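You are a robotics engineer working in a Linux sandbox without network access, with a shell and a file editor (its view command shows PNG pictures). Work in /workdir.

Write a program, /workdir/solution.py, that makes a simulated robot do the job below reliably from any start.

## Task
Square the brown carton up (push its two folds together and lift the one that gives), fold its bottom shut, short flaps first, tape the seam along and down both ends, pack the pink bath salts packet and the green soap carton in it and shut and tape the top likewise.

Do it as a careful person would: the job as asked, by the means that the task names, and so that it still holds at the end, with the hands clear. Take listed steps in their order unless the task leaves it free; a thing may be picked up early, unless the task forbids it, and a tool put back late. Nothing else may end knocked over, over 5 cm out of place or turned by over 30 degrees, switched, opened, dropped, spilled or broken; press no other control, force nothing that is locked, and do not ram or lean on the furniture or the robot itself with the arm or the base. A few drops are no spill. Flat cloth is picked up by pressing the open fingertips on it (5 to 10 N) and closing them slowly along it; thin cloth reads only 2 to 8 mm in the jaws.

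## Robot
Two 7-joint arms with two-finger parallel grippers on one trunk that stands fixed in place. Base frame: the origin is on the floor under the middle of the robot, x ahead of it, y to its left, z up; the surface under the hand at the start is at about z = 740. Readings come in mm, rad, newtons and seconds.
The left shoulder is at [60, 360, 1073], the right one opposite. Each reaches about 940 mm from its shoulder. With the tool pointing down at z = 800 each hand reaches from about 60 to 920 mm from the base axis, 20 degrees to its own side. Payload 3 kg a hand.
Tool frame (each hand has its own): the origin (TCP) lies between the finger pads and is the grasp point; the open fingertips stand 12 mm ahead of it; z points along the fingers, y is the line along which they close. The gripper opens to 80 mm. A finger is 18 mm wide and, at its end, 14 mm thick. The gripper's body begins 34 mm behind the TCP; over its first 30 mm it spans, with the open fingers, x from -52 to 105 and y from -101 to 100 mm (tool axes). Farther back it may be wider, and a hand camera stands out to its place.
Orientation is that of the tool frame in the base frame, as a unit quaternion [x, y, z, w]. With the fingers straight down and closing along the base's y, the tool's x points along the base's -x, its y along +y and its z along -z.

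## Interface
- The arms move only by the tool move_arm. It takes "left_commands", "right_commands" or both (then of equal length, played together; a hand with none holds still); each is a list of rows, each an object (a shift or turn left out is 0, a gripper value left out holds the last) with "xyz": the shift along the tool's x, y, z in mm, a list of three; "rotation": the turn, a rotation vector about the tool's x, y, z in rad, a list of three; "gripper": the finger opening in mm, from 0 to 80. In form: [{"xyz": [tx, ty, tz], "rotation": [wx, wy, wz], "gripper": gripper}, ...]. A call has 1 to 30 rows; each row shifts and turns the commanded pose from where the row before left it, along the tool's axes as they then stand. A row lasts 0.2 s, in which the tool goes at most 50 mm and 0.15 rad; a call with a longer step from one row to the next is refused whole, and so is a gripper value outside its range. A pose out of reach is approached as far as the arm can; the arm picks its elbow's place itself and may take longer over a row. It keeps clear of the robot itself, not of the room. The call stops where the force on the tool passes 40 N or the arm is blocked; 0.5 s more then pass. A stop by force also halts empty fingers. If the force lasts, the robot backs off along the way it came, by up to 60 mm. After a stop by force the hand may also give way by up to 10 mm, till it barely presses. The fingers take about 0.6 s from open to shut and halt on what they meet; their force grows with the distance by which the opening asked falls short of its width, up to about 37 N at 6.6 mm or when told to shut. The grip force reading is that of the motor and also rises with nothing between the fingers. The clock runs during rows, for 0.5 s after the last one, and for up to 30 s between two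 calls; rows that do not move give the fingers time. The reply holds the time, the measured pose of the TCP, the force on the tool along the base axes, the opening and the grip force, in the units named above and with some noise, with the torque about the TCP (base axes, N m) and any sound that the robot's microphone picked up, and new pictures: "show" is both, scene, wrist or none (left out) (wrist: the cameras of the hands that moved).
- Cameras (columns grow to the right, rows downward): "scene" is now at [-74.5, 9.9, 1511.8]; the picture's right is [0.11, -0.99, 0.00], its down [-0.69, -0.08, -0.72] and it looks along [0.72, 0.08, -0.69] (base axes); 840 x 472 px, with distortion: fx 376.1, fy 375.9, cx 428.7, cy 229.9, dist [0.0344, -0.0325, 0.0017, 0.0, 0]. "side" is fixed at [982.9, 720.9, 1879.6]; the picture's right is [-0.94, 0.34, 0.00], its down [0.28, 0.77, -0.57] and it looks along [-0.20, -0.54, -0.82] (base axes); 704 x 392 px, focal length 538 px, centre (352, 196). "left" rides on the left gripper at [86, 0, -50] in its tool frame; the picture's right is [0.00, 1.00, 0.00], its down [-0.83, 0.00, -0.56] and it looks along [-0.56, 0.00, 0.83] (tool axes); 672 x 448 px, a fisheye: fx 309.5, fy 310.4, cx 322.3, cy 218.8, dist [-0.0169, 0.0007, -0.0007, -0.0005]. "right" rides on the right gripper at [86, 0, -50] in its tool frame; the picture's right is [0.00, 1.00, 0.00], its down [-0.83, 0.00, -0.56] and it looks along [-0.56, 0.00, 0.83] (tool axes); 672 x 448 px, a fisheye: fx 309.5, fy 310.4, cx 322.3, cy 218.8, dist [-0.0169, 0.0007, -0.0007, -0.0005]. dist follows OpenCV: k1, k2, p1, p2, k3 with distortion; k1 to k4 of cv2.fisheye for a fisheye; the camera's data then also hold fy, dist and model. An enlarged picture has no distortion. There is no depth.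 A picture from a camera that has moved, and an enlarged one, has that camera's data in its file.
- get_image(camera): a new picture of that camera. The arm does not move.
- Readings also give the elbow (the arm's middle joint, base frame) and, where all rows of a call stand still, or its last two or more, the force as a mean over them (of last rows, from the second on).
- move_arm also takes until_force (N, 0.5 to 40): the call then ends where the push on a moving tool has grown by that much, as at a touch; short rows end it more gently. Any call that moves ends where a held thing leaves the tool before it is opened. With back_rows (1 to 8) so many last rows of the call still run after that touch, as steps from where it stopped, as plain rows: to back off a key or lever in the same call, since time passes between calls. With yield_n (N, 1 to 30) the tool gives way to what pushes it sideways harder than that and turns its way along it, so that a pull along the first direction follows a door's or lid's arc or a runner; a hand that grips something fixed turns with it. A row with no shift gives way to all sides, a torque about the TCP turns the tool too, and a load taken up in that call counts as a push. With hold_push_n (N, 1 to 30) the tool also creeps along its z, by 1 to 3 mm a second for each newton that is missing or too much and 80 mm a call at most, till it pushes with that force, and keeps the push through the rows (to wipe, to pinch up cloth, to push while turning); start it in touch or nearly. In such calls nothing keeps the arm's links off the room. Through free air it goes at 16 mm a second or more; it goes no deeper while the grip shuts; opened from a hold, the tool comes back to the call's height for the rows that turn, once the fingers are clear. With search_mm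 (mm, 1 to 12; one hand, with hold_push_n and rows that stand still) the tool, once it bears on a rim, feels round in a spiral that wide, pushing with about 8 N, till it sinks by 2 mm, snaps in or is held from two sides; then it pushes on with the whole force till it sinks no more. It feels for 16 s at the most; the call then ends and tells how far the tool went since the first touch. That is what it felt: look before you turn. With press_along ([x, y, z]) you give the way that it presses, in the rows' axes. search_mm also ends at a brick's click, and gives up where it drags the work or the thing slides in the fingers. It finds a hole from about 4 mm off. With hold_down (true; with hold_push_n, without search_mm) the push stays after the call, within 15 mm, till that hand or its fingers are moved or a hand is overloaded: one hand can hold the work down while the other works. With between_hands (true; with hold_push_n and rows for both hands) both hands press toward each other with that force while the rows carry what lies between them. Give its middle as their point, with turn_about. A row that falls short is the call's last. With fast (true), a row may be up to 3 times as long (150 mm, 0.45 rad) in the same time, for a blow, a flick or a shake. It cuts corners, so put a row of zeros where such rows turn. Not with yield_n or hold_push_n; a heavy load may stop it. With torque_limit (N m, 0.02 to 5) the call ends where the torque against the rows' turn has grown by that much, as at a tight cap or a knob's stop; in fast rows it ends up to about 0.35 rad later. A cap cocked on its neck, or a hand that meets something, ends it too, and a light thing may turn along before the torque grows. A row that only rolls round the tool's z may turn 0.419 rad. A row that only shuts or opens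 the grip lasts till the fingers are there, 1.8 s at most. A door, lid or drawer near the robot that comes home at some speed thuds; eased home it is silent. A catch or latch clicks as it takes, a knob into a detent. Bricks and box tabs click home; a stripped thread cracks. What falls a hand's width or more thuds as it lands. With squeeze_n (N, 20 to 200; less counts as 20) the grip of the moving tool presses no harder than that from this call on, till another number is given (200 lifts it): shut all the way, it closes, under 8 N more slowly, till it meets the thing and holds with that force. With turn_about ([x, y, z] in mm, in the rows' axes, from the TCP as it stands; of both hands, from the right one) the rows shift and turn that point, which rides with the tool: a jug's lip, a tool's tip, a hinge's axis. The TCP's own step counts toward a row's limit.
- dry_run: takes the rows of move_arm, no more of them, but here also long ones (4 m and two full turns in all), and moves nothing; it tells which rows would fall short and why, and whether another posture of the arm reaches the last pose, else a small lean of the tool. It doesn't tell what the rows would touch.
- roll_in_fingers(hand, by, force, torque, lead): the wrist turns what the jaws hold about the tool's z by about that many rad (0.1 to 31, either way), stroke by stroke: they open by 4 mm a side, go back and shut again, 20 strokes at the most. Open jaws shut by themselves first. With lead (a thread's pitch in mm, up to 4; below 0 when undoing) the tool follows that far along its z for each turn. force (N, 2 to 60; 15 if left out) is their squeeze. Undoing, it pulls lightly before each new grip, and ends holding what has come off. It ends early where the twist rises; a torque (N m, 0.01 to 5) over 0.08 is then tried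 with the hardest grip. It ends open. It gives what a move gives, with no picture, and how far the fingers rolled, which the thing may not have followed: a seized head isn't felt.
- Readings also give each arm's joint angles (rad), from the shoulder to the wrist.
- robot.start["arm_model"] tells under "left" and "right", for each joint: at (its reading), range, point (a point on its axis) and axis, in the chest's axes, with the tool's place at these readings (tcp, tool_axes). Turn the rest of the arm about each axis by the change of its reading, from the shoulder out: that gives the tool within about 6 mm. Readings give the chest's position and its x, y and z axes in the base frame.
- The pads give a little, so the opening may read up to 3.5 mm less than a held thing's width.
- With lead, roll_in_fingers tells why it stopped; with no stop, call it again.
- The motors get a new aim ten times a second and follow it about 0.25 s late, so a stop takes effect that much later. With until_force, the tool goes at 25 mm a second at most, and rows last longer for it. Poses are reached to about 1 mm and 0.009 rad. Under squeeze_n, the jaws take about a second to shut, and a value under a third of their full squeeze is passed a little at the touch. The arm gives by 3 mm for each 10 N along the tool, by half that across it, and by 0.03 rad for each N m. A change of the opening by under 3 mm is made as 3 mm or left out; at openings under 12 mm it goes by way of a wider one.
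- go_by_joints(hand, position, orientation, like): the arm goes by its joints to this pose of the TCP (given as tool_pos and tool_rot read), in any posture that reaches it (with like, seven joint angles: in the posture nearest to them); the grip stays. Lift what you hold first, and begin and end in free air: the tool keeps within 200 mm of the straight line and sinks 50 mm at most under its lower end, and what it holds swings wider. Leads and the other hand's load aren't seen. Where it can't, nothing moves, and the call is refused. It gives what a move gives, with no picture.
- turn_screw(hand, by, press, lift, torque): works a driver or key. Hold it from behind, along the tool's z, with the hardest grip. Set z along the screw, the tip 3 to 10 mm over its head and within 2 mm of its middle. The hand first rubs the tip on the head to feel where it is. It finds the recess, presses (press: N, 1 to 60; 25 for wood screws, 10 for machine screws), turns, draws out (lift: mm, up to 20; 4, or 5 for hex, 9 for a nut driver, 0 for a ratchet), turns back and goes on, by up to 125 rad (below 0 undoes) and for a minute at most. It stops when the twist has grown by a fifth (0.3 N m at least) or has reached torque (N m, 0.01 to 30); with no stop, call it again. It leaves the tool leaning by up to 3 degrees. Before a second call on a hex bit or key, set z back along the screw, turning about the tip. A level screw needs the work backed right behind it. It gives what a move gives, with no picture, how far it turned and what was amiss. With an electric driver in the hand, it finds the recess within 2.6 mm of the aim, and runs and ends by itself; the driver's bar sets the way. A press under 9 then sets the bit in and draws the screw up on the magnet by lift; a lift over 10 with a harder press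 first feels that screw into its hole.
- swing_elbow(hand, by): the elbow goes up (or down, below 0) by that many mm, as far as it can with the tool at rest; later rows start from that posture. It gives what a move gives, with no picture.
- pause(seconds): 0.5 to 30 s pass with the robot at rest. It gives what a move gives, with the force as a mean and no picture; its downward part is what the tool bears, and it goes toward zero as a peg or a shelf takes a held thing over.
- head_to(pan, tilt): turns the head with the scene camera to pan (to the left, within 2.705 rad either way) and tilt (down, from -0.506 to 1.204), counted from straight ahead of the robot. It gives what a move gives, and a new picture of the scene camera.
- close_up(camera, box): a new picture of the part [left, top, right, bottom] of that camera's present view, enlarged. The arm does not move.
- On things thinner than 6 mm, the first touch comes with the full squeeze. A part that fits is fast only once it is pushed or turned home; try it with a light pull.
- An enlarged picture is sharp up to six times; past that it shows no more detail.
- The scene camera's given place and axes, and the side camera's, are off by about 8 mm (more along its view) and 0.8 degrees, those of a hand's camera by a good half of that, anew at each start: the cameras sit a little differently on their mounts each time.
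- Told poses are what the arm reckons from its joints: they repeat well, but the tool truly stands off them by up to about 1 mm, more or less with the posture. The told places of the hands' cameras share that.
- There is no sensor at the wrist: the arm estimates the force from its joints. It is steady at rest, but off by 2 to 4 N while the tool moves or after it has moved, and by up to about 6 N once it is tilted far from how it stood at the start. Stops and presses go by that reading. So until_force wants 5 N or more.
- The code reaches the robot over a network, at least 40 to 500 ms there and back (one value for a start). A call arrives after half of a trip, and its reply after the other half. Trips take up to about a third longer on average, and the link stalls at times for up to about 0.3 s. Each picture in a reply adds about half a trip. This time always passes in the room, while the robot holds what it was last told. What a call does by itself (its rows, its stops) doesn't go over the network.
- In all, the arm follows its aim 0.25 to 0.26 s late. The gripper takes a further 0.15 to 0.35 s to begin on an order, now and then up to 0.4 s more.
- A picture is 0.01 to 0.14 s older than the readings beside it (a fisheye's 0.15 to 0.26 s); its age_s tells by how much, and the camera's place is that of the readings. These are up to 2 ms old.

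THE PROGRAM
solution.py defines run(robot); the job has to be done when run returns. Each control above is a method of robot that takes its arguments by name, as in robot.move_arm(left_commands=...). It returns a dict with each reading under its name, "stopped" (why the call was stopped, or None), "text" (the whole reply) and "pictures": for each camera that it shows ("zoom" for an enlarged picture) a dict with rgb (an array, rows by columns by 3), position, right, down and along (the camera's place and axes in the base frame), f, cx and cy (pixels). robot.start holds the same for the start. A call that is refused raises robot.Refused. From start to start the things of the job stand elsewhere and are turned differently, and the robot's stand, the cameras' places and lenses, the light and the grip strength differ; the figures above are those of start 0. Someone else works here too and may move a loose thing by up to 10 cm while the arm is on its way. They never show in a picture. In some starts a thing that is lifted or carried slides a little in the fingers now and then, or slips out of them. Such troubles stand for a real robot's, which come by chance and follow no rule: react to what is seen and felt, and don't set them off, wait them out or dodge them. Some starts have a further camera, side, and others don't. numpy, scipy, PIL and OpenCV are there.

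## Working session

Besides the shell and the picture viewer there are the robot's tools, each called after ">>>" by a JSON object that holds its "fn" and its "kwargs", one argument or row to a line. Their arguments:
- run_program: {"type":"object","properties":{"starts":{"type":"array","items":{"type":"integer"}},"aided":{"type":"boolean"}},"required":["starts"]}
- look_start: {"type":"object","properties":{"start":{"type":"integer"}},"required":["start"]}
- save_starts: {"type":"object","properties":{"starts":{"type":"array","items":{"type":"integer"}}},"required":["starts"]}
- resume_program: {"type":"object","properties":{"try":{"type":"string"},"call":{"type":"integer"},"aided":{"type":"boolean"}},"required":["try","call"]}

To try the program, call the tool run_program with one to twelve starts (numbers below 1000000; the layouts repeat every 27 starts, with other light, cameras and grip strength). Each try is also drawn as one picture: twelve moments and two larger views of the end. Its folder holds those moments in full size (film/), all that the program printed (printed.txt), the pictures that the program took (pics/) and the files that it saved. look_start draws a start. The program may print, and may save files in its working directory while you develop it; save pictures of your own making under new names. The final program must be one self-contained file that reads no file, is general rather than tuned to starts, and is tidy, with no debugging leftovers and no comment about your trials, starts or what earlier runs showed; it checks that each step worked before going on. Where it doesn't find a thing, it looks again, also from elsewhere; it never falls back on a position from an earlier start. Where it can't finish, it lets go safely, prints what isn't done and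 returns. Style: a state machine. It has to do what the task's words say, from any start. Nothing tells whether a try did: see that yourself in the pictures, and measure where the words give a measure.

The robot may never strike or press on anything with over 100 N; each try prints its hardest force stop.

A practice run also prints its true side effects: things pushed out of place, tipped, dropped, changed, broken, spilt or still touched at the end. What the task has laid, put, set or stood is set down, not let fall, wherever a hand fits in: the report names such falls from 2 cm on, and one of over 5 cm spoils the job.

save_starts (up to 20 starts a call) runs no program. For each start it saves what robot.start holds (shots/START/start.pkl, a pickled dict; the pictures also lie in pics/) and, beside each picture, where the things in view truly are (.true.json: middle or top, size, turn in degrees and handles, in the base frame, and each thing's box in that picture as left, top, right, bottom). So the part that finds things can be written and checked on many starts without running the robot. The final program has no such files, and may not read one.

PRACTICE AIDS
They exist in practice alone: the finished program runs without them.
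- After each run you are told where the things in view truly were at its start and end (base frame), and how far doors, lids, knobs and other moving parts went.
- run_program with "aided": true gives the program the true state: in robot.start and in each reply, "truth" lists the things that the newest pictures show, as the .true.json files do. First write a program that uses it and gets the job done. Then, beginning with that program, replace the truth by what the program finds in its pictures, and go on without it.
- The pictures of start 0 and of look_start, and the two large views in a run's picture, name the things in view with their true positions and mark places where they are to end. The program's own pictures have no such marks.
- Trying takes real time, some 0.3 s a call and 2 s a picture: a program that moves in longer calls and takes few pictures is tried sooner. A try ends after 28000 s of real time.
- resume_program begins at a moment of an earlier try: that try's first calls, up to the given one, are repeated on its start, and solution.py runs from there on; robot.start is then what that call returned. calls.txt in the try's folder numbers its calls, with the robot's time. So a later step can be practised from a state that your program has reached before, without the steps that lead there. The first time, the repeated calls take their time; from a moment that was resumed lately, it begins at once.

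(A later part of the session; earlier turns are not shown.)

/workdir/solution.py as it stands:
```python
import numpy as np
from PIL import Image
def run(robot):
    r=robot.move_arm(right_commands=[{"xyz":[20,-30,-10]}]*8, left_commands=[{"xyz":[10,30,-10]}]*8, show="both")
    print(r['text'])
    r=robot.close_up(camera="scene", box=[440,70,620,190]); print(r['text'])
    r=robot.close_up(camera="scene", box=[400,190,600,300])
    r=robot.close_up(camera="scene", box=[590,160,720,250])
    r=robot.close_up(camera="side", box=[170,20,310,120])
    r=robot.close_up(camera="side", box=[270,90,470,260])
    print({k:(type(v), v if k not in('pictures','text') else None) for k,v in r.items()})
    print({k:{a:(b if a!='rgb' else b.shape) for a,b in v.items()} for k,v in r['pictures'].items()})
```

View /workdir/runs/003_start0/film.png

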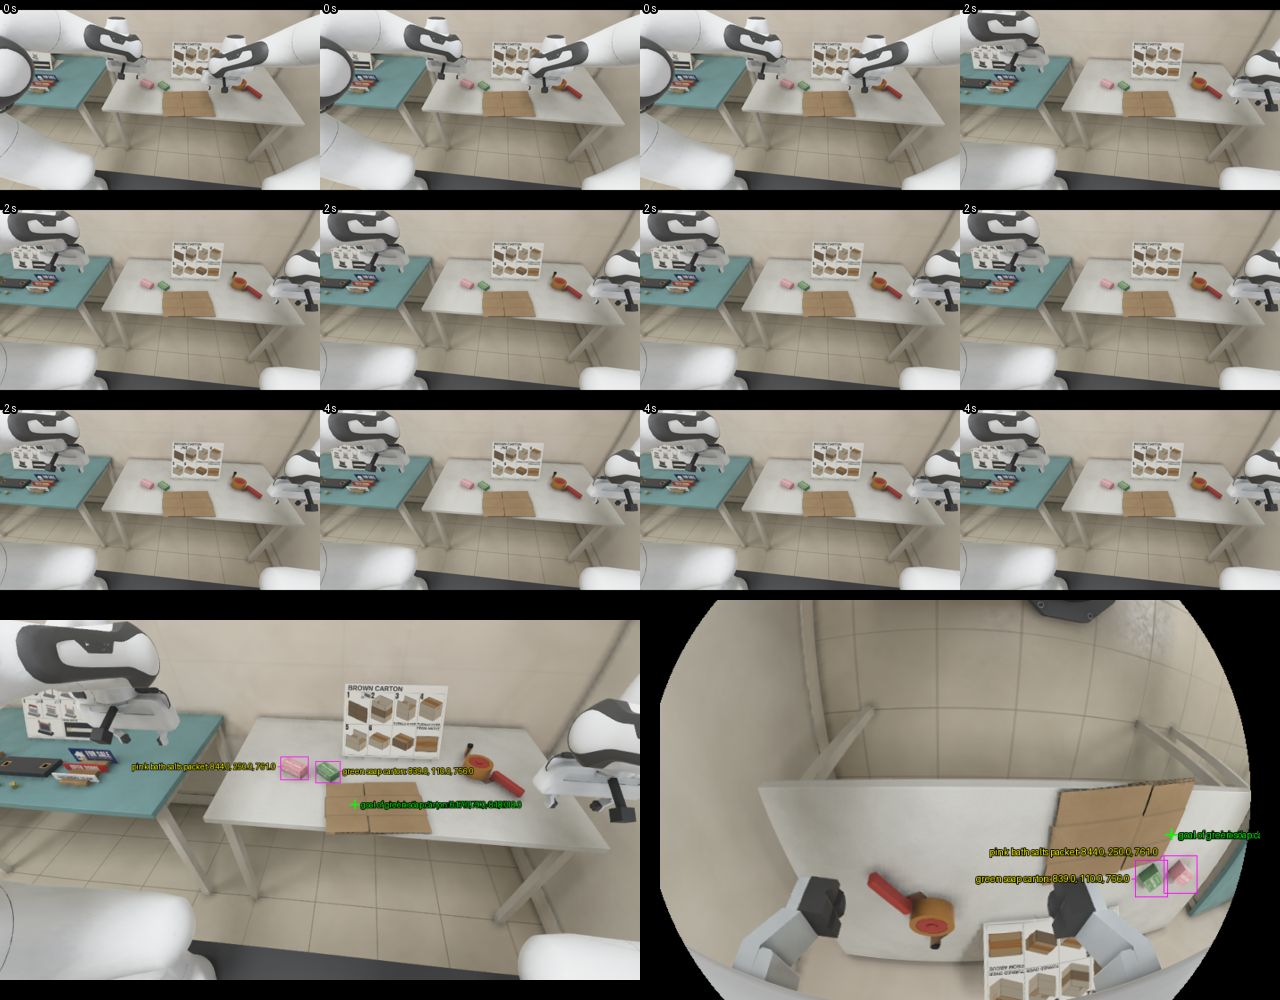

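View /workdir/runs/003_start0/pics/002_zoom.png

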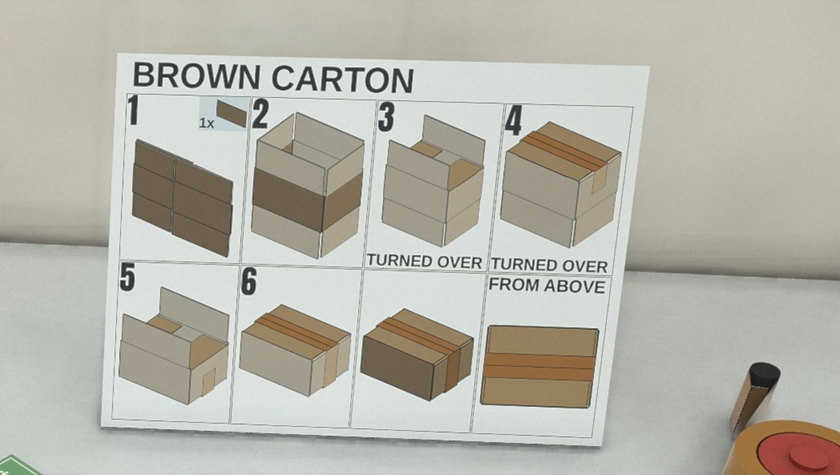

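View /workdir/runs/003_start0/pics/003_zoom.png

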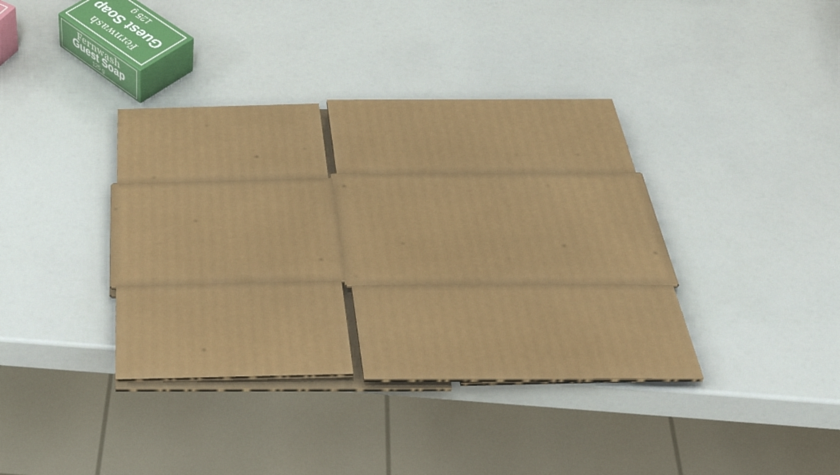

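View /workdir/runs/003_start0/pics/004_zoom.png

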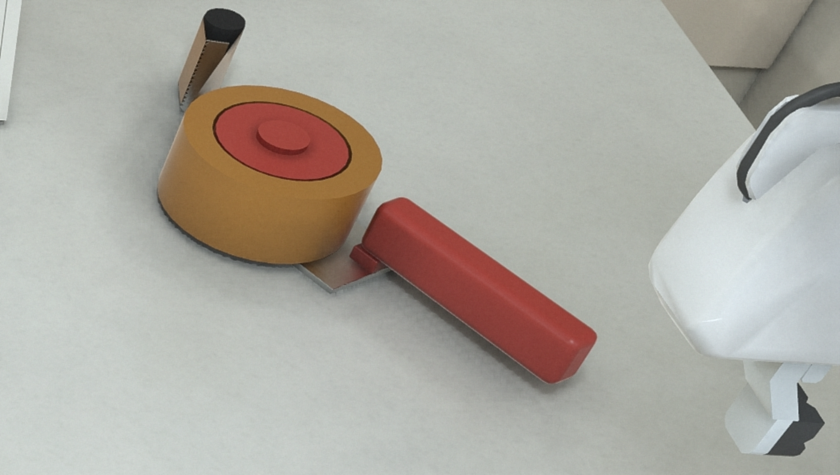

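View /workdir/runs/003_start0/pics/005_zoom.png

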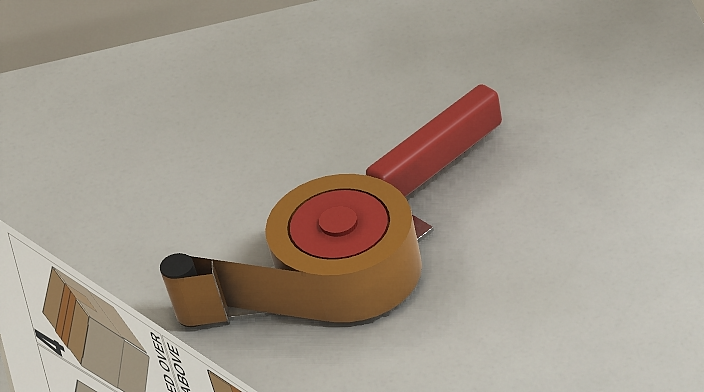

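```bash
mkdir -p /workdir/dev && cd /workdir/dev && cat > lib.py <<'EOF'
import numpy as np, cv2, pickle
from scipy.spatial.transform import Rotation as Rot
np.set_printoptions(precision=1, suppress=True, linewidth=170)
X,Y,Z=np.eye(3)
def V(*a): return np.array(a,float)
def unit(v): v=np.asarray(v,float); return v/np.linalg.norm(v)
def rot(ax,deg): return Rot.from_rotvec(unit(ax)*np.radians(deg)).as_matrix()
def frame(z,x=None,y=None):
    z=unit(z)
    if y is None:
        x=unit(x-z*np.dot(x,z)); y=np.cross(z,x)
    else:
        y=unit(y-z*np.dot(y,z)); x=np.cross(y,z)
    return np.column_stack([x,y,z])
DOWN=frame(-Z,y=Y)
class Bot:
    def __init__(s,robot):
        s.r=robot; s.last=dict(robot.start); s.truth={}; s.note(robot.start); s.n=0
    def note(s,r):
        if 'left_tool_pos' in r: s.last=r
        for t in r.get('truth',[]) or []: s.truth[t['name']]=t
        return r
    def pose(s,h): return V(*s.last[h+'_tool_pos']), Rot.from_quat(s.last[h+'_tool_rot']).as_matrix()
    def force(s,h): return V(*s.last[h+'_force'])
    def q(s,h): return V(*s.last[h+'_joint angles'])
    def show(s,tag=''):
        l=s.last
        print(tag,'t',l['time'],'stop',l['stopped'],*[f"| {h[0]} {V(*l[h+'_tool_pos'])} F{V(*l[h+'_force'])} o{l[h+'_opening']}" for h in('left','right')])
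    def go(s,left=None,right=None,step=35,turn=0.13,grip=None,hold=0,**kw):
        """left/right: list of (pos,R) waypoints (equal count when both)."""
        way={h:([w] if isinstance(w,tuple) else list(w)) for h,w in(('left',left),('right',right)) if w is not None}
        cur={h:s.pose(h) for h in way}; rows={h:[] for h in way}
        for i in range(max(len(w) for w in way.values())):
            seg={}
            for h in way:
                p,R=way[h][min(i,len(way[h])-1)]
                p=cur[h][0] if p is None else p; R=cur[h][1] if R is None else R
                seg[h]=(p-cur[h][0],Rot.from_matrix(cur[h][1].T@R).as_rotvec())
            n=max(1,max(int(np.ceil(max(np.linalg.norm(d)/step,np.linalg.norm(w)/turn)-1e-6)) for d,w in seg.values()))
            for h,(d,w) in seg.items():
                p,R=cur[h]; dR=Rot.from_rotvec(w/n).as_matrix()
                for k in range(n):
                    rows[h].append({'xyz':(R.T@d/n).tolist(),'rotation':(w/n).tolist()}); R=R@dR
                cur[h]=(p+d,R)
        for h in way:
            rows[h]+=[{'xyz':[0,0,0]} for _ in range(hold)]
            if grip and h in grip: rows[h][0]['gripper']=grip[h]
        N=len(next(iter(rows.values()))); show=kw.pop('show',None)
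        k=int(np.ceil(N/30)); c=int(np.ceil(N/k))
        for i in range(0,N,c):
            a={h+'_commands':rows[h][i:i+c] for h in way}
            if show and i+c>=N: a['show']=show
            r=s.note(s.r.move_arm(**a,**kw))
            if r['stopped']: print('STOP',r['stopped']); break
        return r
    def grip(s,left=None,right=None,**kw):
        a={h+'_commands':[{'gripper':g}] for h,g in(('left',left),('right',right)) if g is not None}
        return s.note(s.r.move_arm(**a,**kw))
    def joints(s,h,p,R,like=None):
        a=dict(hand=h,position=list(map(float,p)),orientation=Rot.from_matrix(R).as_quat().tolist())
        if like is not None: a['like']=list(map(float,like))
        return s.note(s.r.go_by_joints(**a))
    def pic(s,c): return s.note(s.r.get_image(camera=c))['pictures'][c]
    def zoom(s,c,box): return s.note(s.r.close_up(camera=c,box=[int(b) for b in box]))['pictures']['zoom']
    def zoom_at(s,c,P,rad):
        cam=s.r.start['pictures'].get(c) if c in('side','scene') else None
        if cam is None: cam=CAM0[c]
        if c in('left','right'):
            p,R=s.pose(c); cam=dict(cam,position=p+R@V(86,0,-50),right=R@Y,down=R@V(-.83,0,-.56),along=R@V(-.56,0,.83))
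        uv=project(cam,P)[0]; d=np.linalg.norm(P-V(*cam['position'])); r=rad*cam['f']/d
        W,H={'scene':(840,472),'side':(704,392)}.get(c,(672,448)); a=r*W/H
        return s.zoom(c,[max(0,uv[0]-a),max(0,uv[1]-r),min(W,uv[0]+a),min(H,uv[1]+r)])
    def state(s,tag=''):
        T=s.truth; o=[]
        for n,t in T.items():
            if 'now' in t: o.append(f"{n[13:].replace(' flap','')}={t['now']:.0f}")
        c=T.get('brown carton'); i=T.get('brown carton inside')
        print(tag,'carton',c and (c['centre'],c['yaw'],c['tilt']),'in',i and i['top'],'; '.join(o))
CAM0={'scene':{"position": [-74.5, 9.9, 1511.8], "right": [0.1096, -0.994, 0.0], "down": [-0.6854, -0.0755, -0.7243], "along": [0.7199, 0.0794, -0.6895], "f": 376.1, "cx": 428.7, "cy": 229.9},
'side':{"position": [982.9, 720.9, 1879.6], "right": [-0.9386, 0.345, 0.0], "down": [0.2827, 0.7692, -0.5731], "along": [-0.1977, -0.5379, -0.8195], "f": 538.5, "cx": 352.0, "cy": 196.0}}
CAM0['left']=CAM0['right']={"f": 309.5, "cx": 322.3, "cy": 218.8, "fy": 310.4, "dist": [-0.0169, 0.0007, -0.0007, -0.0005], "model": "fisheye"}
def project(cam,P):
    P=np.atleast_2d(P); M=np.array([cam['right'],cam['down'],cam['along']],float)
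    c=(P-np.array(cam['position'],float))@M.T
    if cam.get('model')=='fisheye':
        r=np.hypot(c[:,0],c[:,1])+1e-9; th=np.arctan2(r,c[:,2]); k=cam['dist']
        td=th*(1+k[0]*th**2+k[1]*th**4+k[2]*th**6+k[3]*th**8); x,y=c[:,0]*td/r,c[:,1]*td/r
    else:
        x,y=c[:,0]/c[:,2],c[:,1]/c[:,2]
        if cam.get('dist') is not None:
            k1,k2,p1,p2,k3=cam['dist']; r2=x*x+y*y; g=1+k1*r2+k2*r2**2+k3*r2**3
            x,y=x*g+2*p1*x*y+p2*(r2+2*x*x),y*g+p1*(r2+2*y*y)+2*p2*x*y
    return np.column_stack([cam['cx']+cam['f']*x,cam['cy']+cam.get('fy',cam['f'])*y])
EOF
cat > mk.sh <<'EOF'
#!/bin/bash
# usage: mk.sh exp.py [more]
cd /workdir/dev; cat lib.py "$@" > /workdir/solution.py; python3 -m py_compile /workdir/solution.py
EOF
chmod +x mk.sh
cat > e1.py <<'EOF'
def run(robot):
    b=Bot(robot)
    g=b.truth['red tape gun']; print(g); G=V(*g['centre']); a=rot(Z,g['yaw'])
    # camera looks straight down
    Rc=frame(V(-0.56,0,-0.83),y=Y)
    R=a@Rc
    def look(P,R,d):
        along=R@V(-.56,0,.83); cam=P-along*d
        b.go(right=(cam-R@V(86,0,-50),R)); b.show()
    look(G,R,300)
    b.pic('right'); b.zoom_at('right',G,120)
    b.zoom_at('right',G+a@V(115,0,0),50)
    b.go(right=(b.pose('right')[0]+V(0,0,60),a@DOWN))
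    look(G+a@V(100,0,0),rot(Z,g['yaw']+80)@frame(V(0.3,0,-1),y=Y),260)
    b.zoom_at('right',G+a@V(90,0,0),80)
    print(b.truth['red tape gun'])
    b.go(right=(V(520,-150,1000),DOWN),left=(V(520,150,1000),rot(Z,-90)@DOWN))
    b.zoom_at('scene',V(520,-150,1050),130)
    b.zoom_at('scene',V(520,150,1050),130)
    b.zoom_at('side',V(520,-150,1050),130)
    b.zoom_at('side',V(520,150,1050),130)
    b.pic('left')
EOF
./mk.sh e1.py
```

```text
(no output)
```

>>> {"fn": "run_program", "kwargs": {
  "starts": [3],
  "aided": true
}}

```text
start 3: the program ran to its end; ended at 17 s after 13 calls; force stops 0; side effects: none; picture: runs/004_start3/film.png
truly, at the start (base frame, mm): brown carton middle [704.0, -72.0, 742.0], turned -82.0 degrees; pink bath salts packet middle [759.0, 188.0, 761.0], turned 134.0 degrees; brown carton inside top [660.0, -78.0, 818.0], turned -82.0 degrees; green soap carton middle [636.0, 114.0, 756.0], turned -140.0 degrees; brown carton back bottom flap middle [638.0, -233.0, 751.0], turned to 0.0 degrees (shut 90.0, open 0.0); brown carton right bottom flap middle [646.0, -262.0, 744.0], turned to -0.0 degrees (shut 90.0, open 0.0); brown carton front bottom flap middle [616.0, -85.0, 742.0], turned to 0.0 degrees (shut 90.0, open 0.0); brown carton left bottom flap middle [616.0, -54.0, 748.0], turned to 0.0 degrees (shut 90.0, open 0.0); brown carton back wall middle [726.0, -220.0, 751.0], turned to 178.0 degrees (shut 90.0, open 0.0); brown carton left wall middle [700.0, -42.0, 748.0], turned to 2.0 degrees (shut 90.0, open 0.0); red tape gun middle [736.0, -423.0, 769.0], turned 6.0 degrees; brown carton back top flap middle [814.0, -207.0, 751.0], turned to 0.0 degrees (shut 90.0, open 0.0); brown carton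 left top flap middle [784.0, -30.0, 748.0], turned to 0.0 degrees (shut 90.0, open 0.0)
truly, at the end (base frame, mm): brown carton middle [704.0, -72.0, 742.0], turned -82.0 degrees; pink bath salts packet middle [759.0, 188.0, 761.0], turned 134.0 degrees; brown carton inside top [660.0, -78.0, 818.0], turned -82.0 degrees; green soap carton middle [636.0, 114.0, 756.0], turned -140.0 degrees; brown carton front bottom flap middle [616.0, -85.0, 742.0], turned to 0.0 degrees (shut 90.0, open 0.0); brown carton left bottom flap middle [616.0, -54.0, 748.0], turned to 0.0 degrees (shut 90.0, open 0.0); brown carton back bottom flap middle [638.0, -233.0, 751.0], turned to 0.0 degrees (shut 90.0, open 0.0); brown carton left wall middle [700.0, -42.0, 748.0], turned to 2.0 degrees (shut 90.0, open 0.0); brown carton back wall middle [726.0, -220.0, 751.0], turned to 178.0 degrees (shut 90.0, open 0.0); brown carton left top flap middle [784.0, -30.0, 748.0], turned to 0.0 degrees (shut 90.0, open 0.0); brown carton front top flap middle [792.0, -59.0, 742.0], turned to 0.0 degrees (shut 90.0, open 0.0); brown carton back top flap middle [814.0, -207.0, 751.0], turned to 0.0 degrees (shut 90.0, open 0.0); red tape gun middle [736.0, -423.0, 769.0], turned 6.0 degrees
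truly, parts that move: brown carton back bottom flap turns from 90 (shut) to 0 (open) degrees: 0 at the start, 0 to 0 on the way, 0 at the end; brown carton right bottom flap turns from 90 (shut) to 0 (open) degrees: -0 at the start, -0 to -0 on the way, -0 at the end; brown carton front bottom flap turns from 90 (shut) to 0 (open) degrees: 0 at the start, 0 to 0 on the way, 0 at the end; brown carton left bottom flap turns from 90 (shut) to 0 (open) degrees: 0 at the start, 0 to 0 on the way, 0 at the end; brown carton back wall turns from 90 (shut) to 0 (open) degrees: 178 at the start, 178 to 178 on the way, 178 at the end; brown carton left wall turns from 90 (shut) to 0 (open) degrees: 2 at the start, 2 to 2 on the way, 2 at the end; brown carton back top flap turns from 90 (shut) to 0 (open) degrees: 0 at the start, 0 to 0 on the way, 0 at the end; brown carton left top flap turns from 90 (shut) to 0 (open) degrees: 0 at the start, 0 to 0 on the way, 0 at the end
{'name': 'red tape gun', 'centre': [736.0, -423.0, 769.0], 'size': [307.0, 125.0, 58.0], 'yaw': 6.0, 'tilt': 0, 'foot_top_z': [740.0, 798.0], 'handles': [[645.0, -450.0, 769.0]]}
 t 2.9 stop None | l [508.1 232.  977. ] F[-0.6  0.1  1.1] o80.0 | r [ 741.  -397.4  983. ] F[ 0.1 -0.6  0. ] o80.0
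 t 9.8 stop None | l [507.9 231.9 977. ] F[-0.4 -0.2  0.8] o80.0 | r [ 828.5 -516.6  911.4] F[-0.4 -0.5  0.5] o80.0
{'name': 'red tape gun', 'centre': [736.0, -423.0, 769.0], 'size': [307.0, 125.0, 58.0], 'yaw': 6.0, 'tilt': 0, 'foot_top_z': [740.0, 798.0], 'handles': [[645.0, -450.0, 769.0]]}
```

```bash
cd /workdir; ls runs/004_start3/pics/*.png; cat > dev/mont.py <<'EOF'
import sys,cv2,numpy as np
# mont.py out cols width files...
out,cols,w=sys.argv[1],int(sys.argv[2]),int(sys.argv[3])
ims=[]
for f in sys.argv[4:]:
    im=cv2.imread(f); im=cv2.resize(im,(w,int(im.shape[0]*w/im.shape[1])),interpolation=cv2.INTER_AREA if w<im.shape[1] else cv2.INTER_CUBIC)
    cv2.putText(im,f.split('/')[-1][:-4],(3,14),0,0.5,(0,0,255),1); ims.append(im)
rows=[]
for i in range(0,len(ims),cols):
    r=ims[i:i+cols]; h=max(x.shape[0] for x in r)
    r=[np.pad(x,((0,h-x.shape[0]),(0,0),(0,0))) for x in r]+[np.zeros((h,w,3),np.uint8)]*(cols-len(r))
    rows.append(np.hstack(r))
cv2.imwrite(out,np.vstack(rows))
EOF
cd runs/004_start3/pics; python3 /workdir/dev/mont.py /tmp/m.png 2 672 001_right.png 002_zoom.png 003_zoom.png 004_zoom.png;  python3 /workdir/dev/mont.py /tmp/m2.png 2 672 00[5-8]_zoom.png
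```

```text
runs/004_start3/pics/000_left.png
runs/004_start3/pics/000_right.png
runs/004_start3/pics/000_scene.png
runs/004_start3/pics/000_side.png
runs/004_start3/pics/002_right.png
runs/004_start3/pics/003_zoom.png
runs/004_start3/pics/004_zoom.png
runs/004_start3/pics/008_zoom.png
runs/004_start3/pics/011_zoom.png
runs/004_start3/pics/012_zoom.png
runs/004_start3/pics/013_zoom.png
runs/004_start3/pics/014_zoom.png
runs/004_start3/pics/015_left.png[ WARN:0@0.008] global loadsave.cpp:275 findDecoder imread_('001_right.png'): can't open/read file: check file path/integrity
Traceback (most recent call last):
  File "/workdir/dev/mont.py", line 6, in <module>
    im=cv2.imread(f); im=cv2.resize(im,(w,int(im.shape[0]*w/im.shape[1])),interpolation=cv2.INTER_AREA if w<im.shape[1] else cv2.INTER_CUBIC)
                                              ^^^^^^^^
AttributeError: 'NoneType' object has no attribute 'shape'
```

View /tmp/m.png

```text
The path /tmp/m.png does not exist. Please provide a valid path.
```

View /tmp/m2.png

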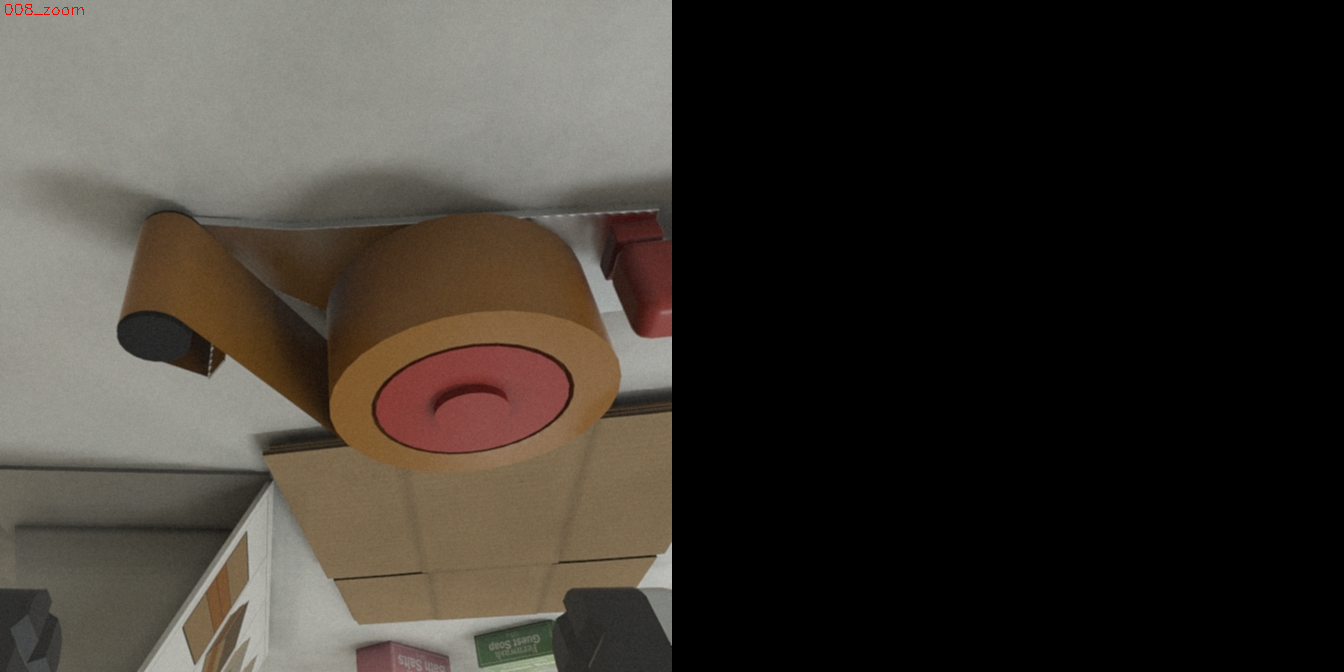

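```bash
cd /workdir/runs/004_start3/pics; python3 /workdir/dev/mont.py /tmp/m.png 2 672 003_zoom.png 004_zoom.png;  python3 /workdir/dev/mont.py /tmp/m2.png 2 672 01[1-4]_zoom.png; cat 003_zoom.json 004_zoom.json; cat ../calls.txt
```

```text
{"position": [691.4, -401.0, 1070.4], "right": [-0.0869, 0.9962, -0.0035], "down": [0.9931, 0.0869, 0.079], "along": [0.079, 0.0034, -0.9968], "f": 445.9, "cx": 397.7, "cy": 292.5, "age_s": 0.199}{"position": [691.4, -401.0, 1070.4], "right": [-0.0868, 0.9962, -0.0035], "down": [0.9931, 0.0869, 0.0791], "along": [0.0791, 0.0034, -0.9968], "f": 1315.9, "cx": 446.7, "cy": -260.9, "age_s": 0.199}1 2.9 s move_arm
2 3.3 s get_image
3 3.8 s close_up
4 4.6 s close_up
5 6.8 s move_arm
6 9.8 s move_arm
7 10.2 s close_up
8 14.1 s move_arm
9 14.5 s close_up
10 15.0 s close_up
11 15.6 s close_up
12 16.2 s close_up
13 16.9 s get_image
```

View /tmp/m.png

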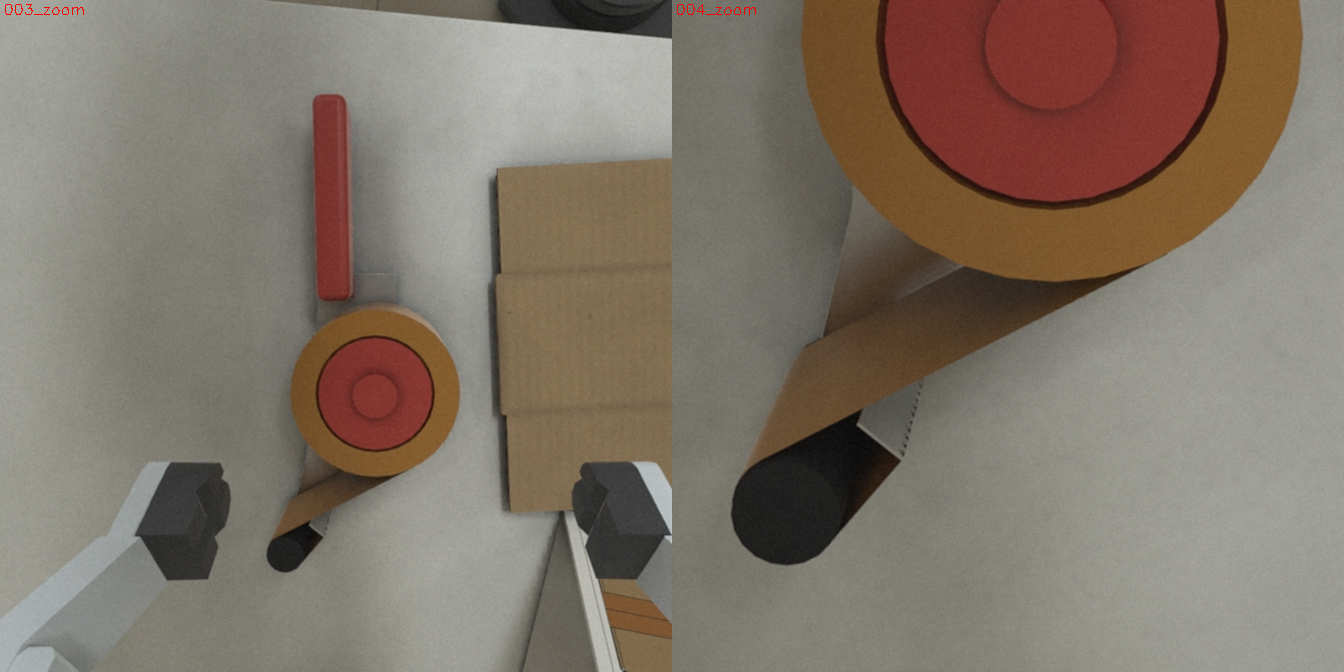

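View /tmp/m2.png

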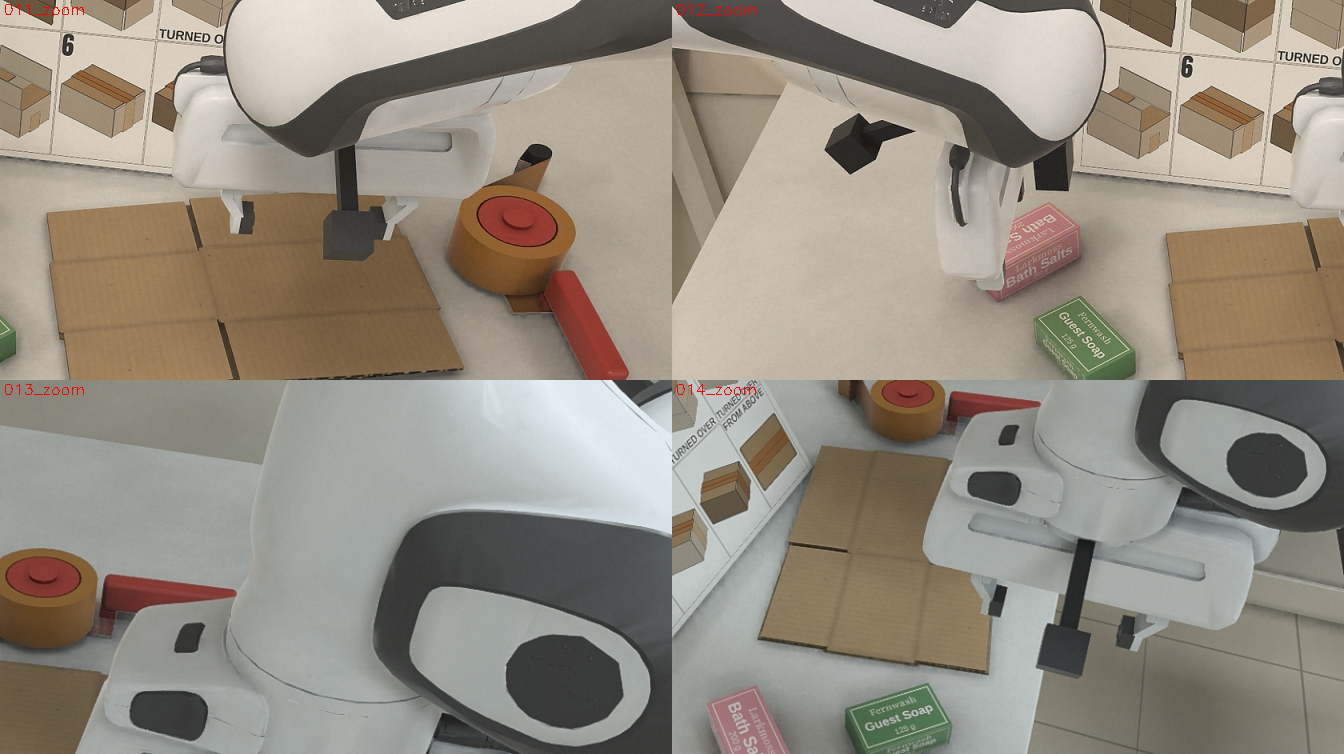

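```bash
cd /workdir/runs/004_start3/pics; cat > /tmp/g.py <<'EOF'
import sys; sys.path.insert(0,'/workdir/dev')
from lib import *
import json
def bp(name,pts,z):
    c=json.load(open(name+'.json')); im=cv2.imread(name+'.png'); s=im.shape[1]/672
    for k,(u,v) in pts.items():
        d=V(*c['along'])+V(*c['right'])*(u*s-c['cx'])/c['f']+V(*c['down'])*(v*s-c['cy'])/c['f']
        zz=z[k] if isinstance(z,dict) else z
        P=V(*c['position'])+d*(zz-c['position'][2])/d[2]
        print(k, rot(Z,-6)@(P-V(736,-423,769)))
    print(im.shape)
bp('003_zoom',dict(rollc=(375,393),rollL=(291,393),rollR=(460,393),rollB=(375,477),rollT=(375,309),roller=(285,554),blade=(325,533)),793)
bp('003_zoom',dict(h1=(313,95),h2=(346,95),h3=(317,300),h4=(352,300)),786)
bp('003_zoom',dict(p1=(398,273),p2=(355,273)),742)
bp('004_zoom',dict(rl=(59,510),rr=(170,510),rb=(115,565),rc=(115,509),bladetip=(229,460),bladeroot=(186,424),tapeoff=(480,263),rollL=(130,35),rollR=(631,35),hubL=(210,35),hubR=(550,35)),793)
EOF
python3 /tmp/g.py
```

```text
rollc [43.7  9.6 24. ]
rollL [ 42.8 -43.8  24. ]
rollR [44.6 63.6 24. ]
rollB [99.1  8.4 24. ]
rollT [-10.   10.8  24. ]
roller [150.5 -51.7  24. ]
blade [136.4 -25.   24. ]
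(672, 672, 3)
h1 [-143.   -25.1   17. ]
h2 [-142.6   -4.6   17. ]
h3 [-15.6 -26.7  17. ]
h4 [-15.2  -4.2  17. ]
(672, 672, 3)
p1 [-30.5  25.4 -27. ]
p2 [-31.   -6.3 -27. ]
(672, 672, 3)
rl [150.1 -63.9  24. ]
rr [150.5 -39.3  24. ]
rb [163.2 -52.   24. ]
rc [150.1 -51.5  24. ]
bladetip [139.1 -25.8  24. ]
bladeroot [130.6 -35.   24. ]
tapeoff [94.8 30.4 24. ]
rollL [ 42.7 -44.2  24. ]
rollR [44.5 63.7 24. ]
hubL [ 43.  -26.9  24. ]
hubR [44.2 46.3 24. ]
(672, 672, 3)
```

```bash
cd /workdir/dev; cat > e2.py <<'EOF'
def run(robot):
    b=Bot(robot)
    c=robot.start['pictures']['scene']; CAM0['scene']={k:v for k,v in c.items() if k!='rgb'}
    P=V(480,0,1050); v=unit(P-V(*c['position']))
    b.go(left=(V(450,550,1100),DOWN))
    z=Y-v*(v@Y)
    for k,a in enumerate((0,90,180,-90)):
        R=rot(z,a)@frame(z,x=-v)
        try: r=b.joints('right',P,R)
        except robot.Refused as e: print(e); continue
        b.show(); print(b.last['right_tool_rot'],b.q('right'))
        b.zoom_at('scene',P-unit(z)*80,135)
        if k==1:
            b.grip(right=0); b.zoom_at('scene',P-unit(z)*10,45);b.grip(right=80)
        if k==0:
            b.zoom_at('scene',P-unit(z)*10,70);b.grip(right=0); b.zoom_at('scene',P-unit(z)*10,45);b.grip(right=80)
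    print(r['text'])
EOF
./mk.sh e2.py
```

```text
(no output)
```

>>> {"fn": "run_program", "kwargs": {
  "starts": [3]
}}

```text
start 3: the program ran to its end; ended at 31 s after 16 calls; force stops 0; side effects: none; picture: runs/005_start3/film.png
truly, at the start (base frame, mm): brown carton middle [704.0, -72.0, 742.0], turned -82.0 degrees; pink bath salts packet middle [759.0, 188.0, 761.0], turned 134.0 degrees; brown carton inside top [660.0, -78.0, 818.0], turned -82.0 degrees; green soap carton middle [636.0, 114.0, 756.0], turned -140.0 degrees; brown carton back bottom flap middle [638.0, -233.0, 751.0], turned to 0.0 degrees (shut 90.0, open 0.0); brown carton right bottom flap middle [646.0, -262.0, 744.0], turned to -0.0 degrees (shut 90.0, open 0.0); brown carton front bottom flap middle [616.0, -85.0, 742.0], turned to 0.0 degrees (shut 90.0, open 0.0); brown carton left bottom flap middle [616.0, -54.0, 748.0], turned to 0.0 degrees (shut 90.0, open 0.0); brown carton back wall middle [726.0, -220.0, 751.0], turned to 178.0 degrees (shut 90.0, open 0.0); brown carton left wall middle [700.0, -42.0, 748.0], turned to 2.0 degrees (shut 90.0, open 0.0); red tape gun middle [736.0, -423.0, 769.0], turned 6.0 degrees; brown carton back top flap middle [814.0, -207.0, 751.0], turned to 0.0 degrees (shut 90.0, open 0.0); brown carton left top flap middle [784.0, -30.0, 748.0], turned to 0.0 degrees (shut 90.0, open 0.0)
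truly, at the end (base frame, mm): brown carton middle [704.0, -72.0, 742.0], turned -82.0 degrees; pink bath salts packet middle [759.0, 188.0, 761.0], turned 134.0 degrees; brown carton inside top [660.0, -78.0, 818.0], turned -82.0 degrees; green soap carton middle [636.0, 114.0, 756.0], turned -140.0 degrees; brown carton left bottom flap middle [616.0, -54.0, 748.0], turned to 0.0 degrees (shut 90.0, open 0.0); brown carton front bottom flap middle [616.0, -85.0, 742.0], turned to 0.0 degrees (shut 90.0, open 0.0); brown carton left wall middle [700.0, -42.0, 748.0], turned to 2.0 degrees (shut 90.0, open 0.0); brown carton back bottom flap middle [638.0, -233.0, 751.0], turned to 0.0 degrees (shut 90.0, open 0.0); brown carton left top flap middle [784.0, -30.0, 748.0], turned to 0.0 degrees (shut 90.0, open 0.0); brown carton right bottom flap middle [646.0, -262.0, 744.0], turned to -0.0 degrees (shut 90.0, open 0.0); brown carton front top flap middle [792.0, -59.0, 742.0], turned to 0.0 degrees (shut 90.0, open 0.0); brown carton back wall middle [726.0, -220.0, 751.0], turned to 178.0 degrees (shut 90.0, open 0.0)
truly, parts that move: brown carton back bottom flap turns from 90 (shut) to 0 (open) degrees: 0 at the start, 0 to 0 on the way, 0 at the end; brown carton right bottom flap turns from 90 (shut) to 0 (open) degrees: -0 at the start, -0 to -0 on the way, -0 at the end; brown carton front bottom flap turns from 90 (shut) to 0 (open) degrees: 0 at the start, 0 to 0 on the way, 0 at the end; brown carton left bottom flap turns from 90 (shut) to 0 (open) degrees: 0 at the start, 0 to 0 on the way, 0 at the end; brown carton back wall turns from 90 (shut) to 0 (open) degrees: 178 at the start, 178 to 178 on the way, 178 at the end; brown carton left wall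 turns from 90 (shut) to 0 (open) degrees: 2 at the start, 2 to 2 on the way, 2 at the end; brown carton back top flap turns from 90 (shut) to 0 (open) degrees: 0 at the start, 0 to 0 on the way, 0 at the end; brown carton left top flap turns from 90 (shut) to 0 (open) degrees: 0 at the start, 0 to 0 on the way, 0 at the end
 t 6.3 stop None | l [ 449.9  550.2 1100. ] F[-1.5 -0.1 -0.4] o80.0 | r [ 479.8    0.  1050.3] F[ 1.9 -2.9  0.5] o80.0
[0.242, 0.668, 0.663, -0.237] [ 0.3  0.1  0.1  2.4  1.9  1.3 -0.3]
 t 14.6 stop None | l [ 449.9  550.1 1100.1] F[-1.3  0.1 -0.3] o80.0 | r [ 480.     0.1 1049.8] F[ 2.  -3.6  2.5] o79.8
[0.644, 0.299, 0.299, -0.638] [0.3 0.1 0.1 2.4 1.9 1.3 1.3]
 t 26.6 stop None | l [ 449.8  550.  1100.1] F[-0.2  0.  -1.2] o80.0 | r [ 479.5   -0.4 1049.5] F[ 1.8 -2.   1.8] o80.0
[-0.665, 0.243, 0.236, 0.666] [-1.3 -0.7  1.6  2.5  2.3  1.9 -3.2]
 t 30.3 stop None | l [ 449.9  550.1 1100. ] F[-0.1  0.  -2. ] o80.0 | r [ 480.4    0.2 1049.9] F[ 2.  -3.5  1.7] o80.0
[-0.298, 0.644, 0.638, 0.3] [-0.   0.1  0.4  2.4  1.9  1.3 -1.9]
time: 30.3
left_tool_pos: [449.9, 550.1, 1100.0]
left_tool_rot: [0.0, 1.0, 0.0, 0.0]
left_force: [-0.1, 0.0, -2.0]
left_wrist_torque: [-0.06, 0.1, 0.06]
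left_opening: 80.0
left_grip_force: 0.1
left_joint angles: [-0.101, -0.389, -0.321, 2.381, -0.133, 1.134, -0.344]
left_elbow: [10.0, 380.9, 1394.9]
right_tool_pos: [480.4, 0.2, 1049.9]
right_tool_rot: [-0.298, 0.644, 0.638, 0.3]
right_force: [2.0, -3.5, 1.7]
right_wrist_torque: [0.3, 0.03, -0.18]
right_opening: 80.0
right_grip_force: 0.1
right_joint angles: [-0.002, 0.077, 0.4, 2.429, 1.881, 1.306, -1.852]
right_elbow: [159.9, -328.1, 1382.0]
chest position: [0.3, -0.0, 1072.9]
chest axes: [[1.0, 0.0001, -0.0001], [-0.0001, 1.0, -0.0001], [0.0001, 0.0001, 1.0]]
head pan, tilt: [0.073, 0.771]
```

```bash
cd /workdir/runs/005_start3/pics; python3 /workdir/dev/mont.py /tmp/m.png 2 700 *_zoom.png
```

```text
(no output)
```

View /tmp/m.png

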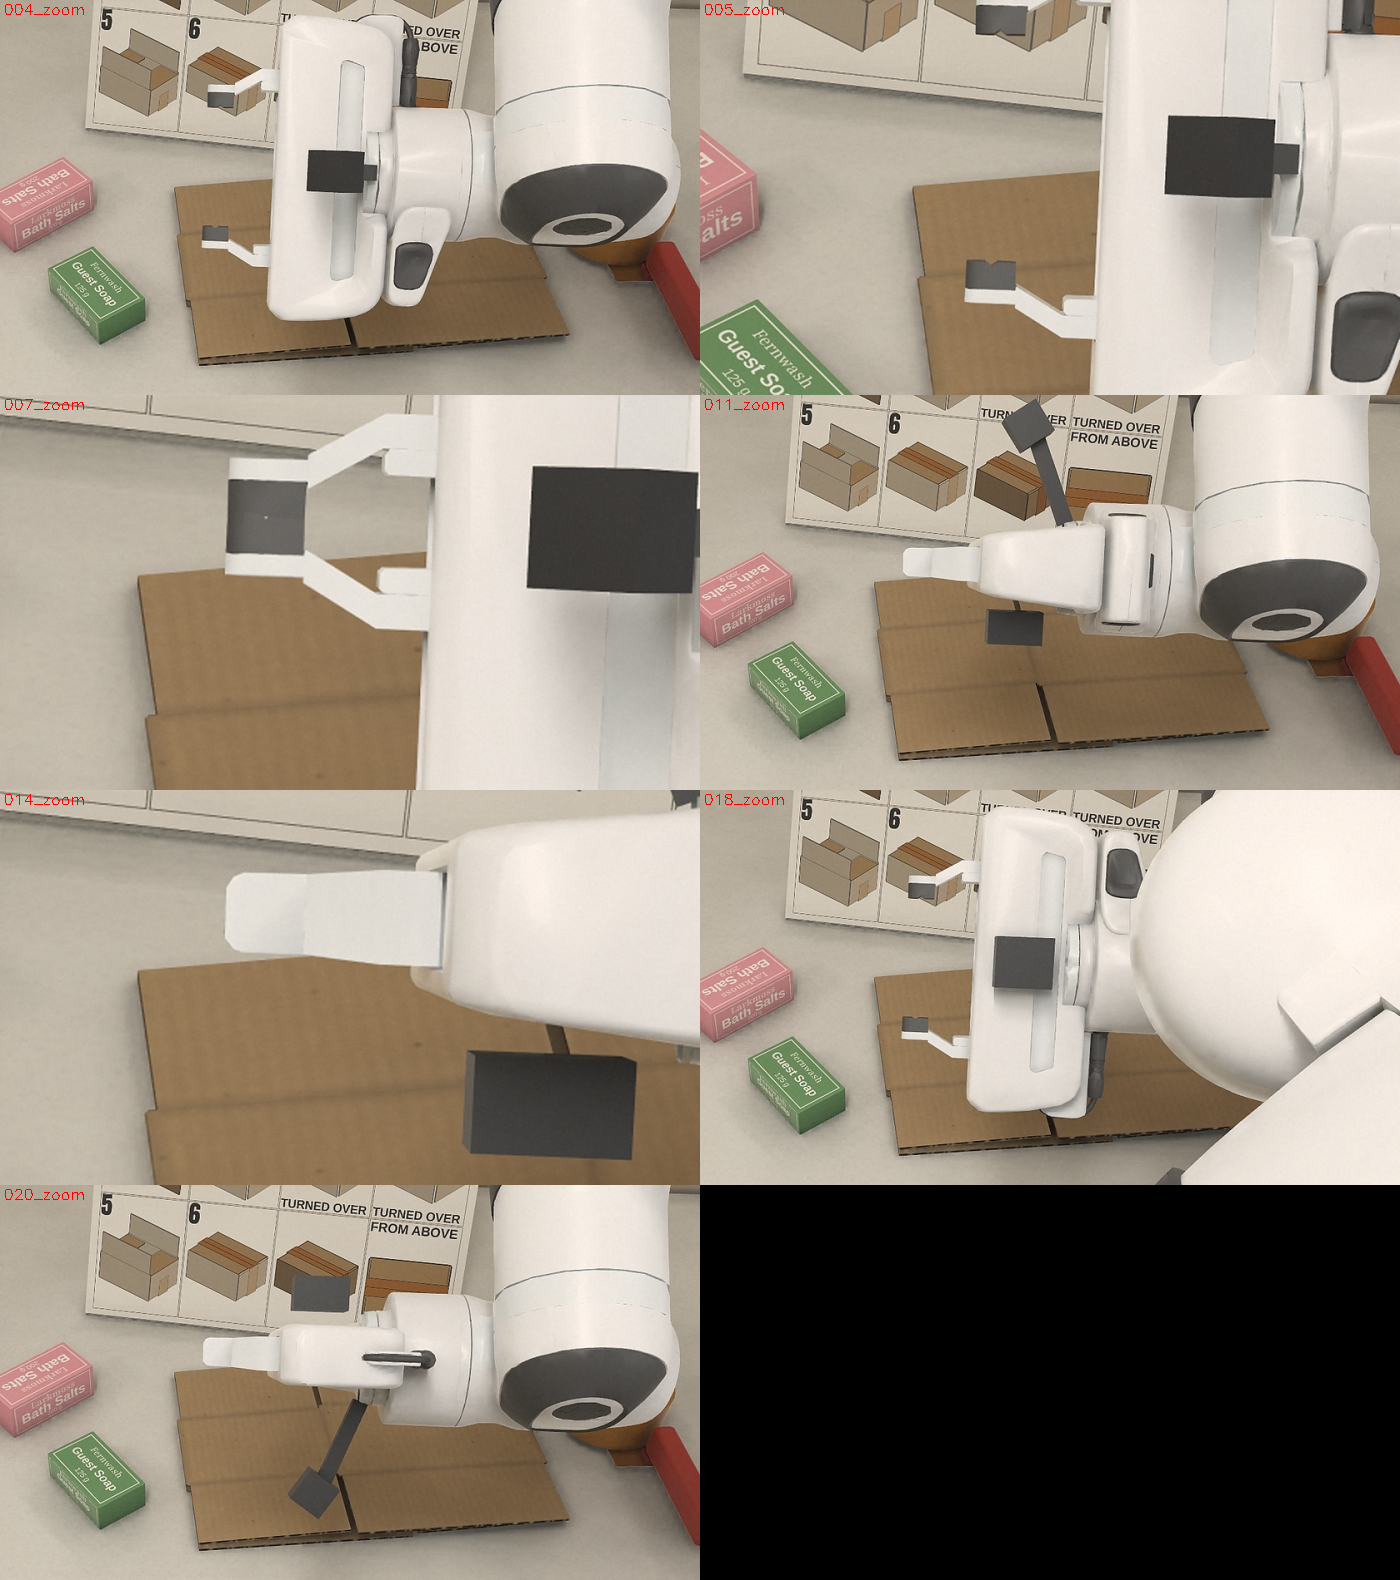

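```bash
cd /workdir/dev; cat > e3.py <<'EOF'
def run(robot):
    b=Bot(robot)
    c=robot.start['pictures']['scene']; CAM0['scene']={k:v for k,v in c.items() if k!='rgb'}
    t=b.truth['brown carton']; C=V(*t['centre']); C[2]=740; ex=rot(Z,t['yaw'])@X; eu=np.cross(Z,ex)
    RL=frame(-Z,x=-ex); RR=frame(-Z,x=ex)
    A=C-105*ex; B=C+105*ex
    pl=A-ex*20+Z*13.5; pr=B+ex*(150+22)+Z*13.5
    b.go(left=[(pl+Z*150,RL),(pl+Z*20,RL)],right=[(pr+Z*150,RR),(pr+Z*20,RR)],grip={'left':50,'right':50}); b.show()
    b.go(left=(pl,RL),right=(pr,RR),step=8,hold=2); b.show()
    b.go(left=(A-ex*9+Z*13.5,RL),step=4); b.show()
    b.go(right=(pr-ex*25,RR),step=2,until_force=6); b.show('touch')
    b.zoom_at('scene',B,140); b.state()
    p0=b.pose('right')[0]; print('touch at',(p0-B)@ex)
    for th in (10,20,35,50,65,80):
        a=np.radians(th); r=(p0-B)@ex-9
        p=B+ex*(r*np.cos(a)+9-1)+Z*(13.5+(r)*(np.sin(a)-np.sin(np.radians(2)))-0.15*th)
        b.go(right=(p,RR),step=8,hold=2); b.show(th)
        b.zoom_at('scene',B+Z*50,140); b.state()
    b.go(right=(b.pose('right')[0]+ex*100,RR),step=10,hold=2); b.show()
    b.zoom_at('scene',B+Z*50,140); b.state()
    robot.pause(seconds=5)
    b.zoom_at('scene',B+Z*50,140); b.state()
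EOF
./mk.sh e3.py
```

```text
(no output)
```

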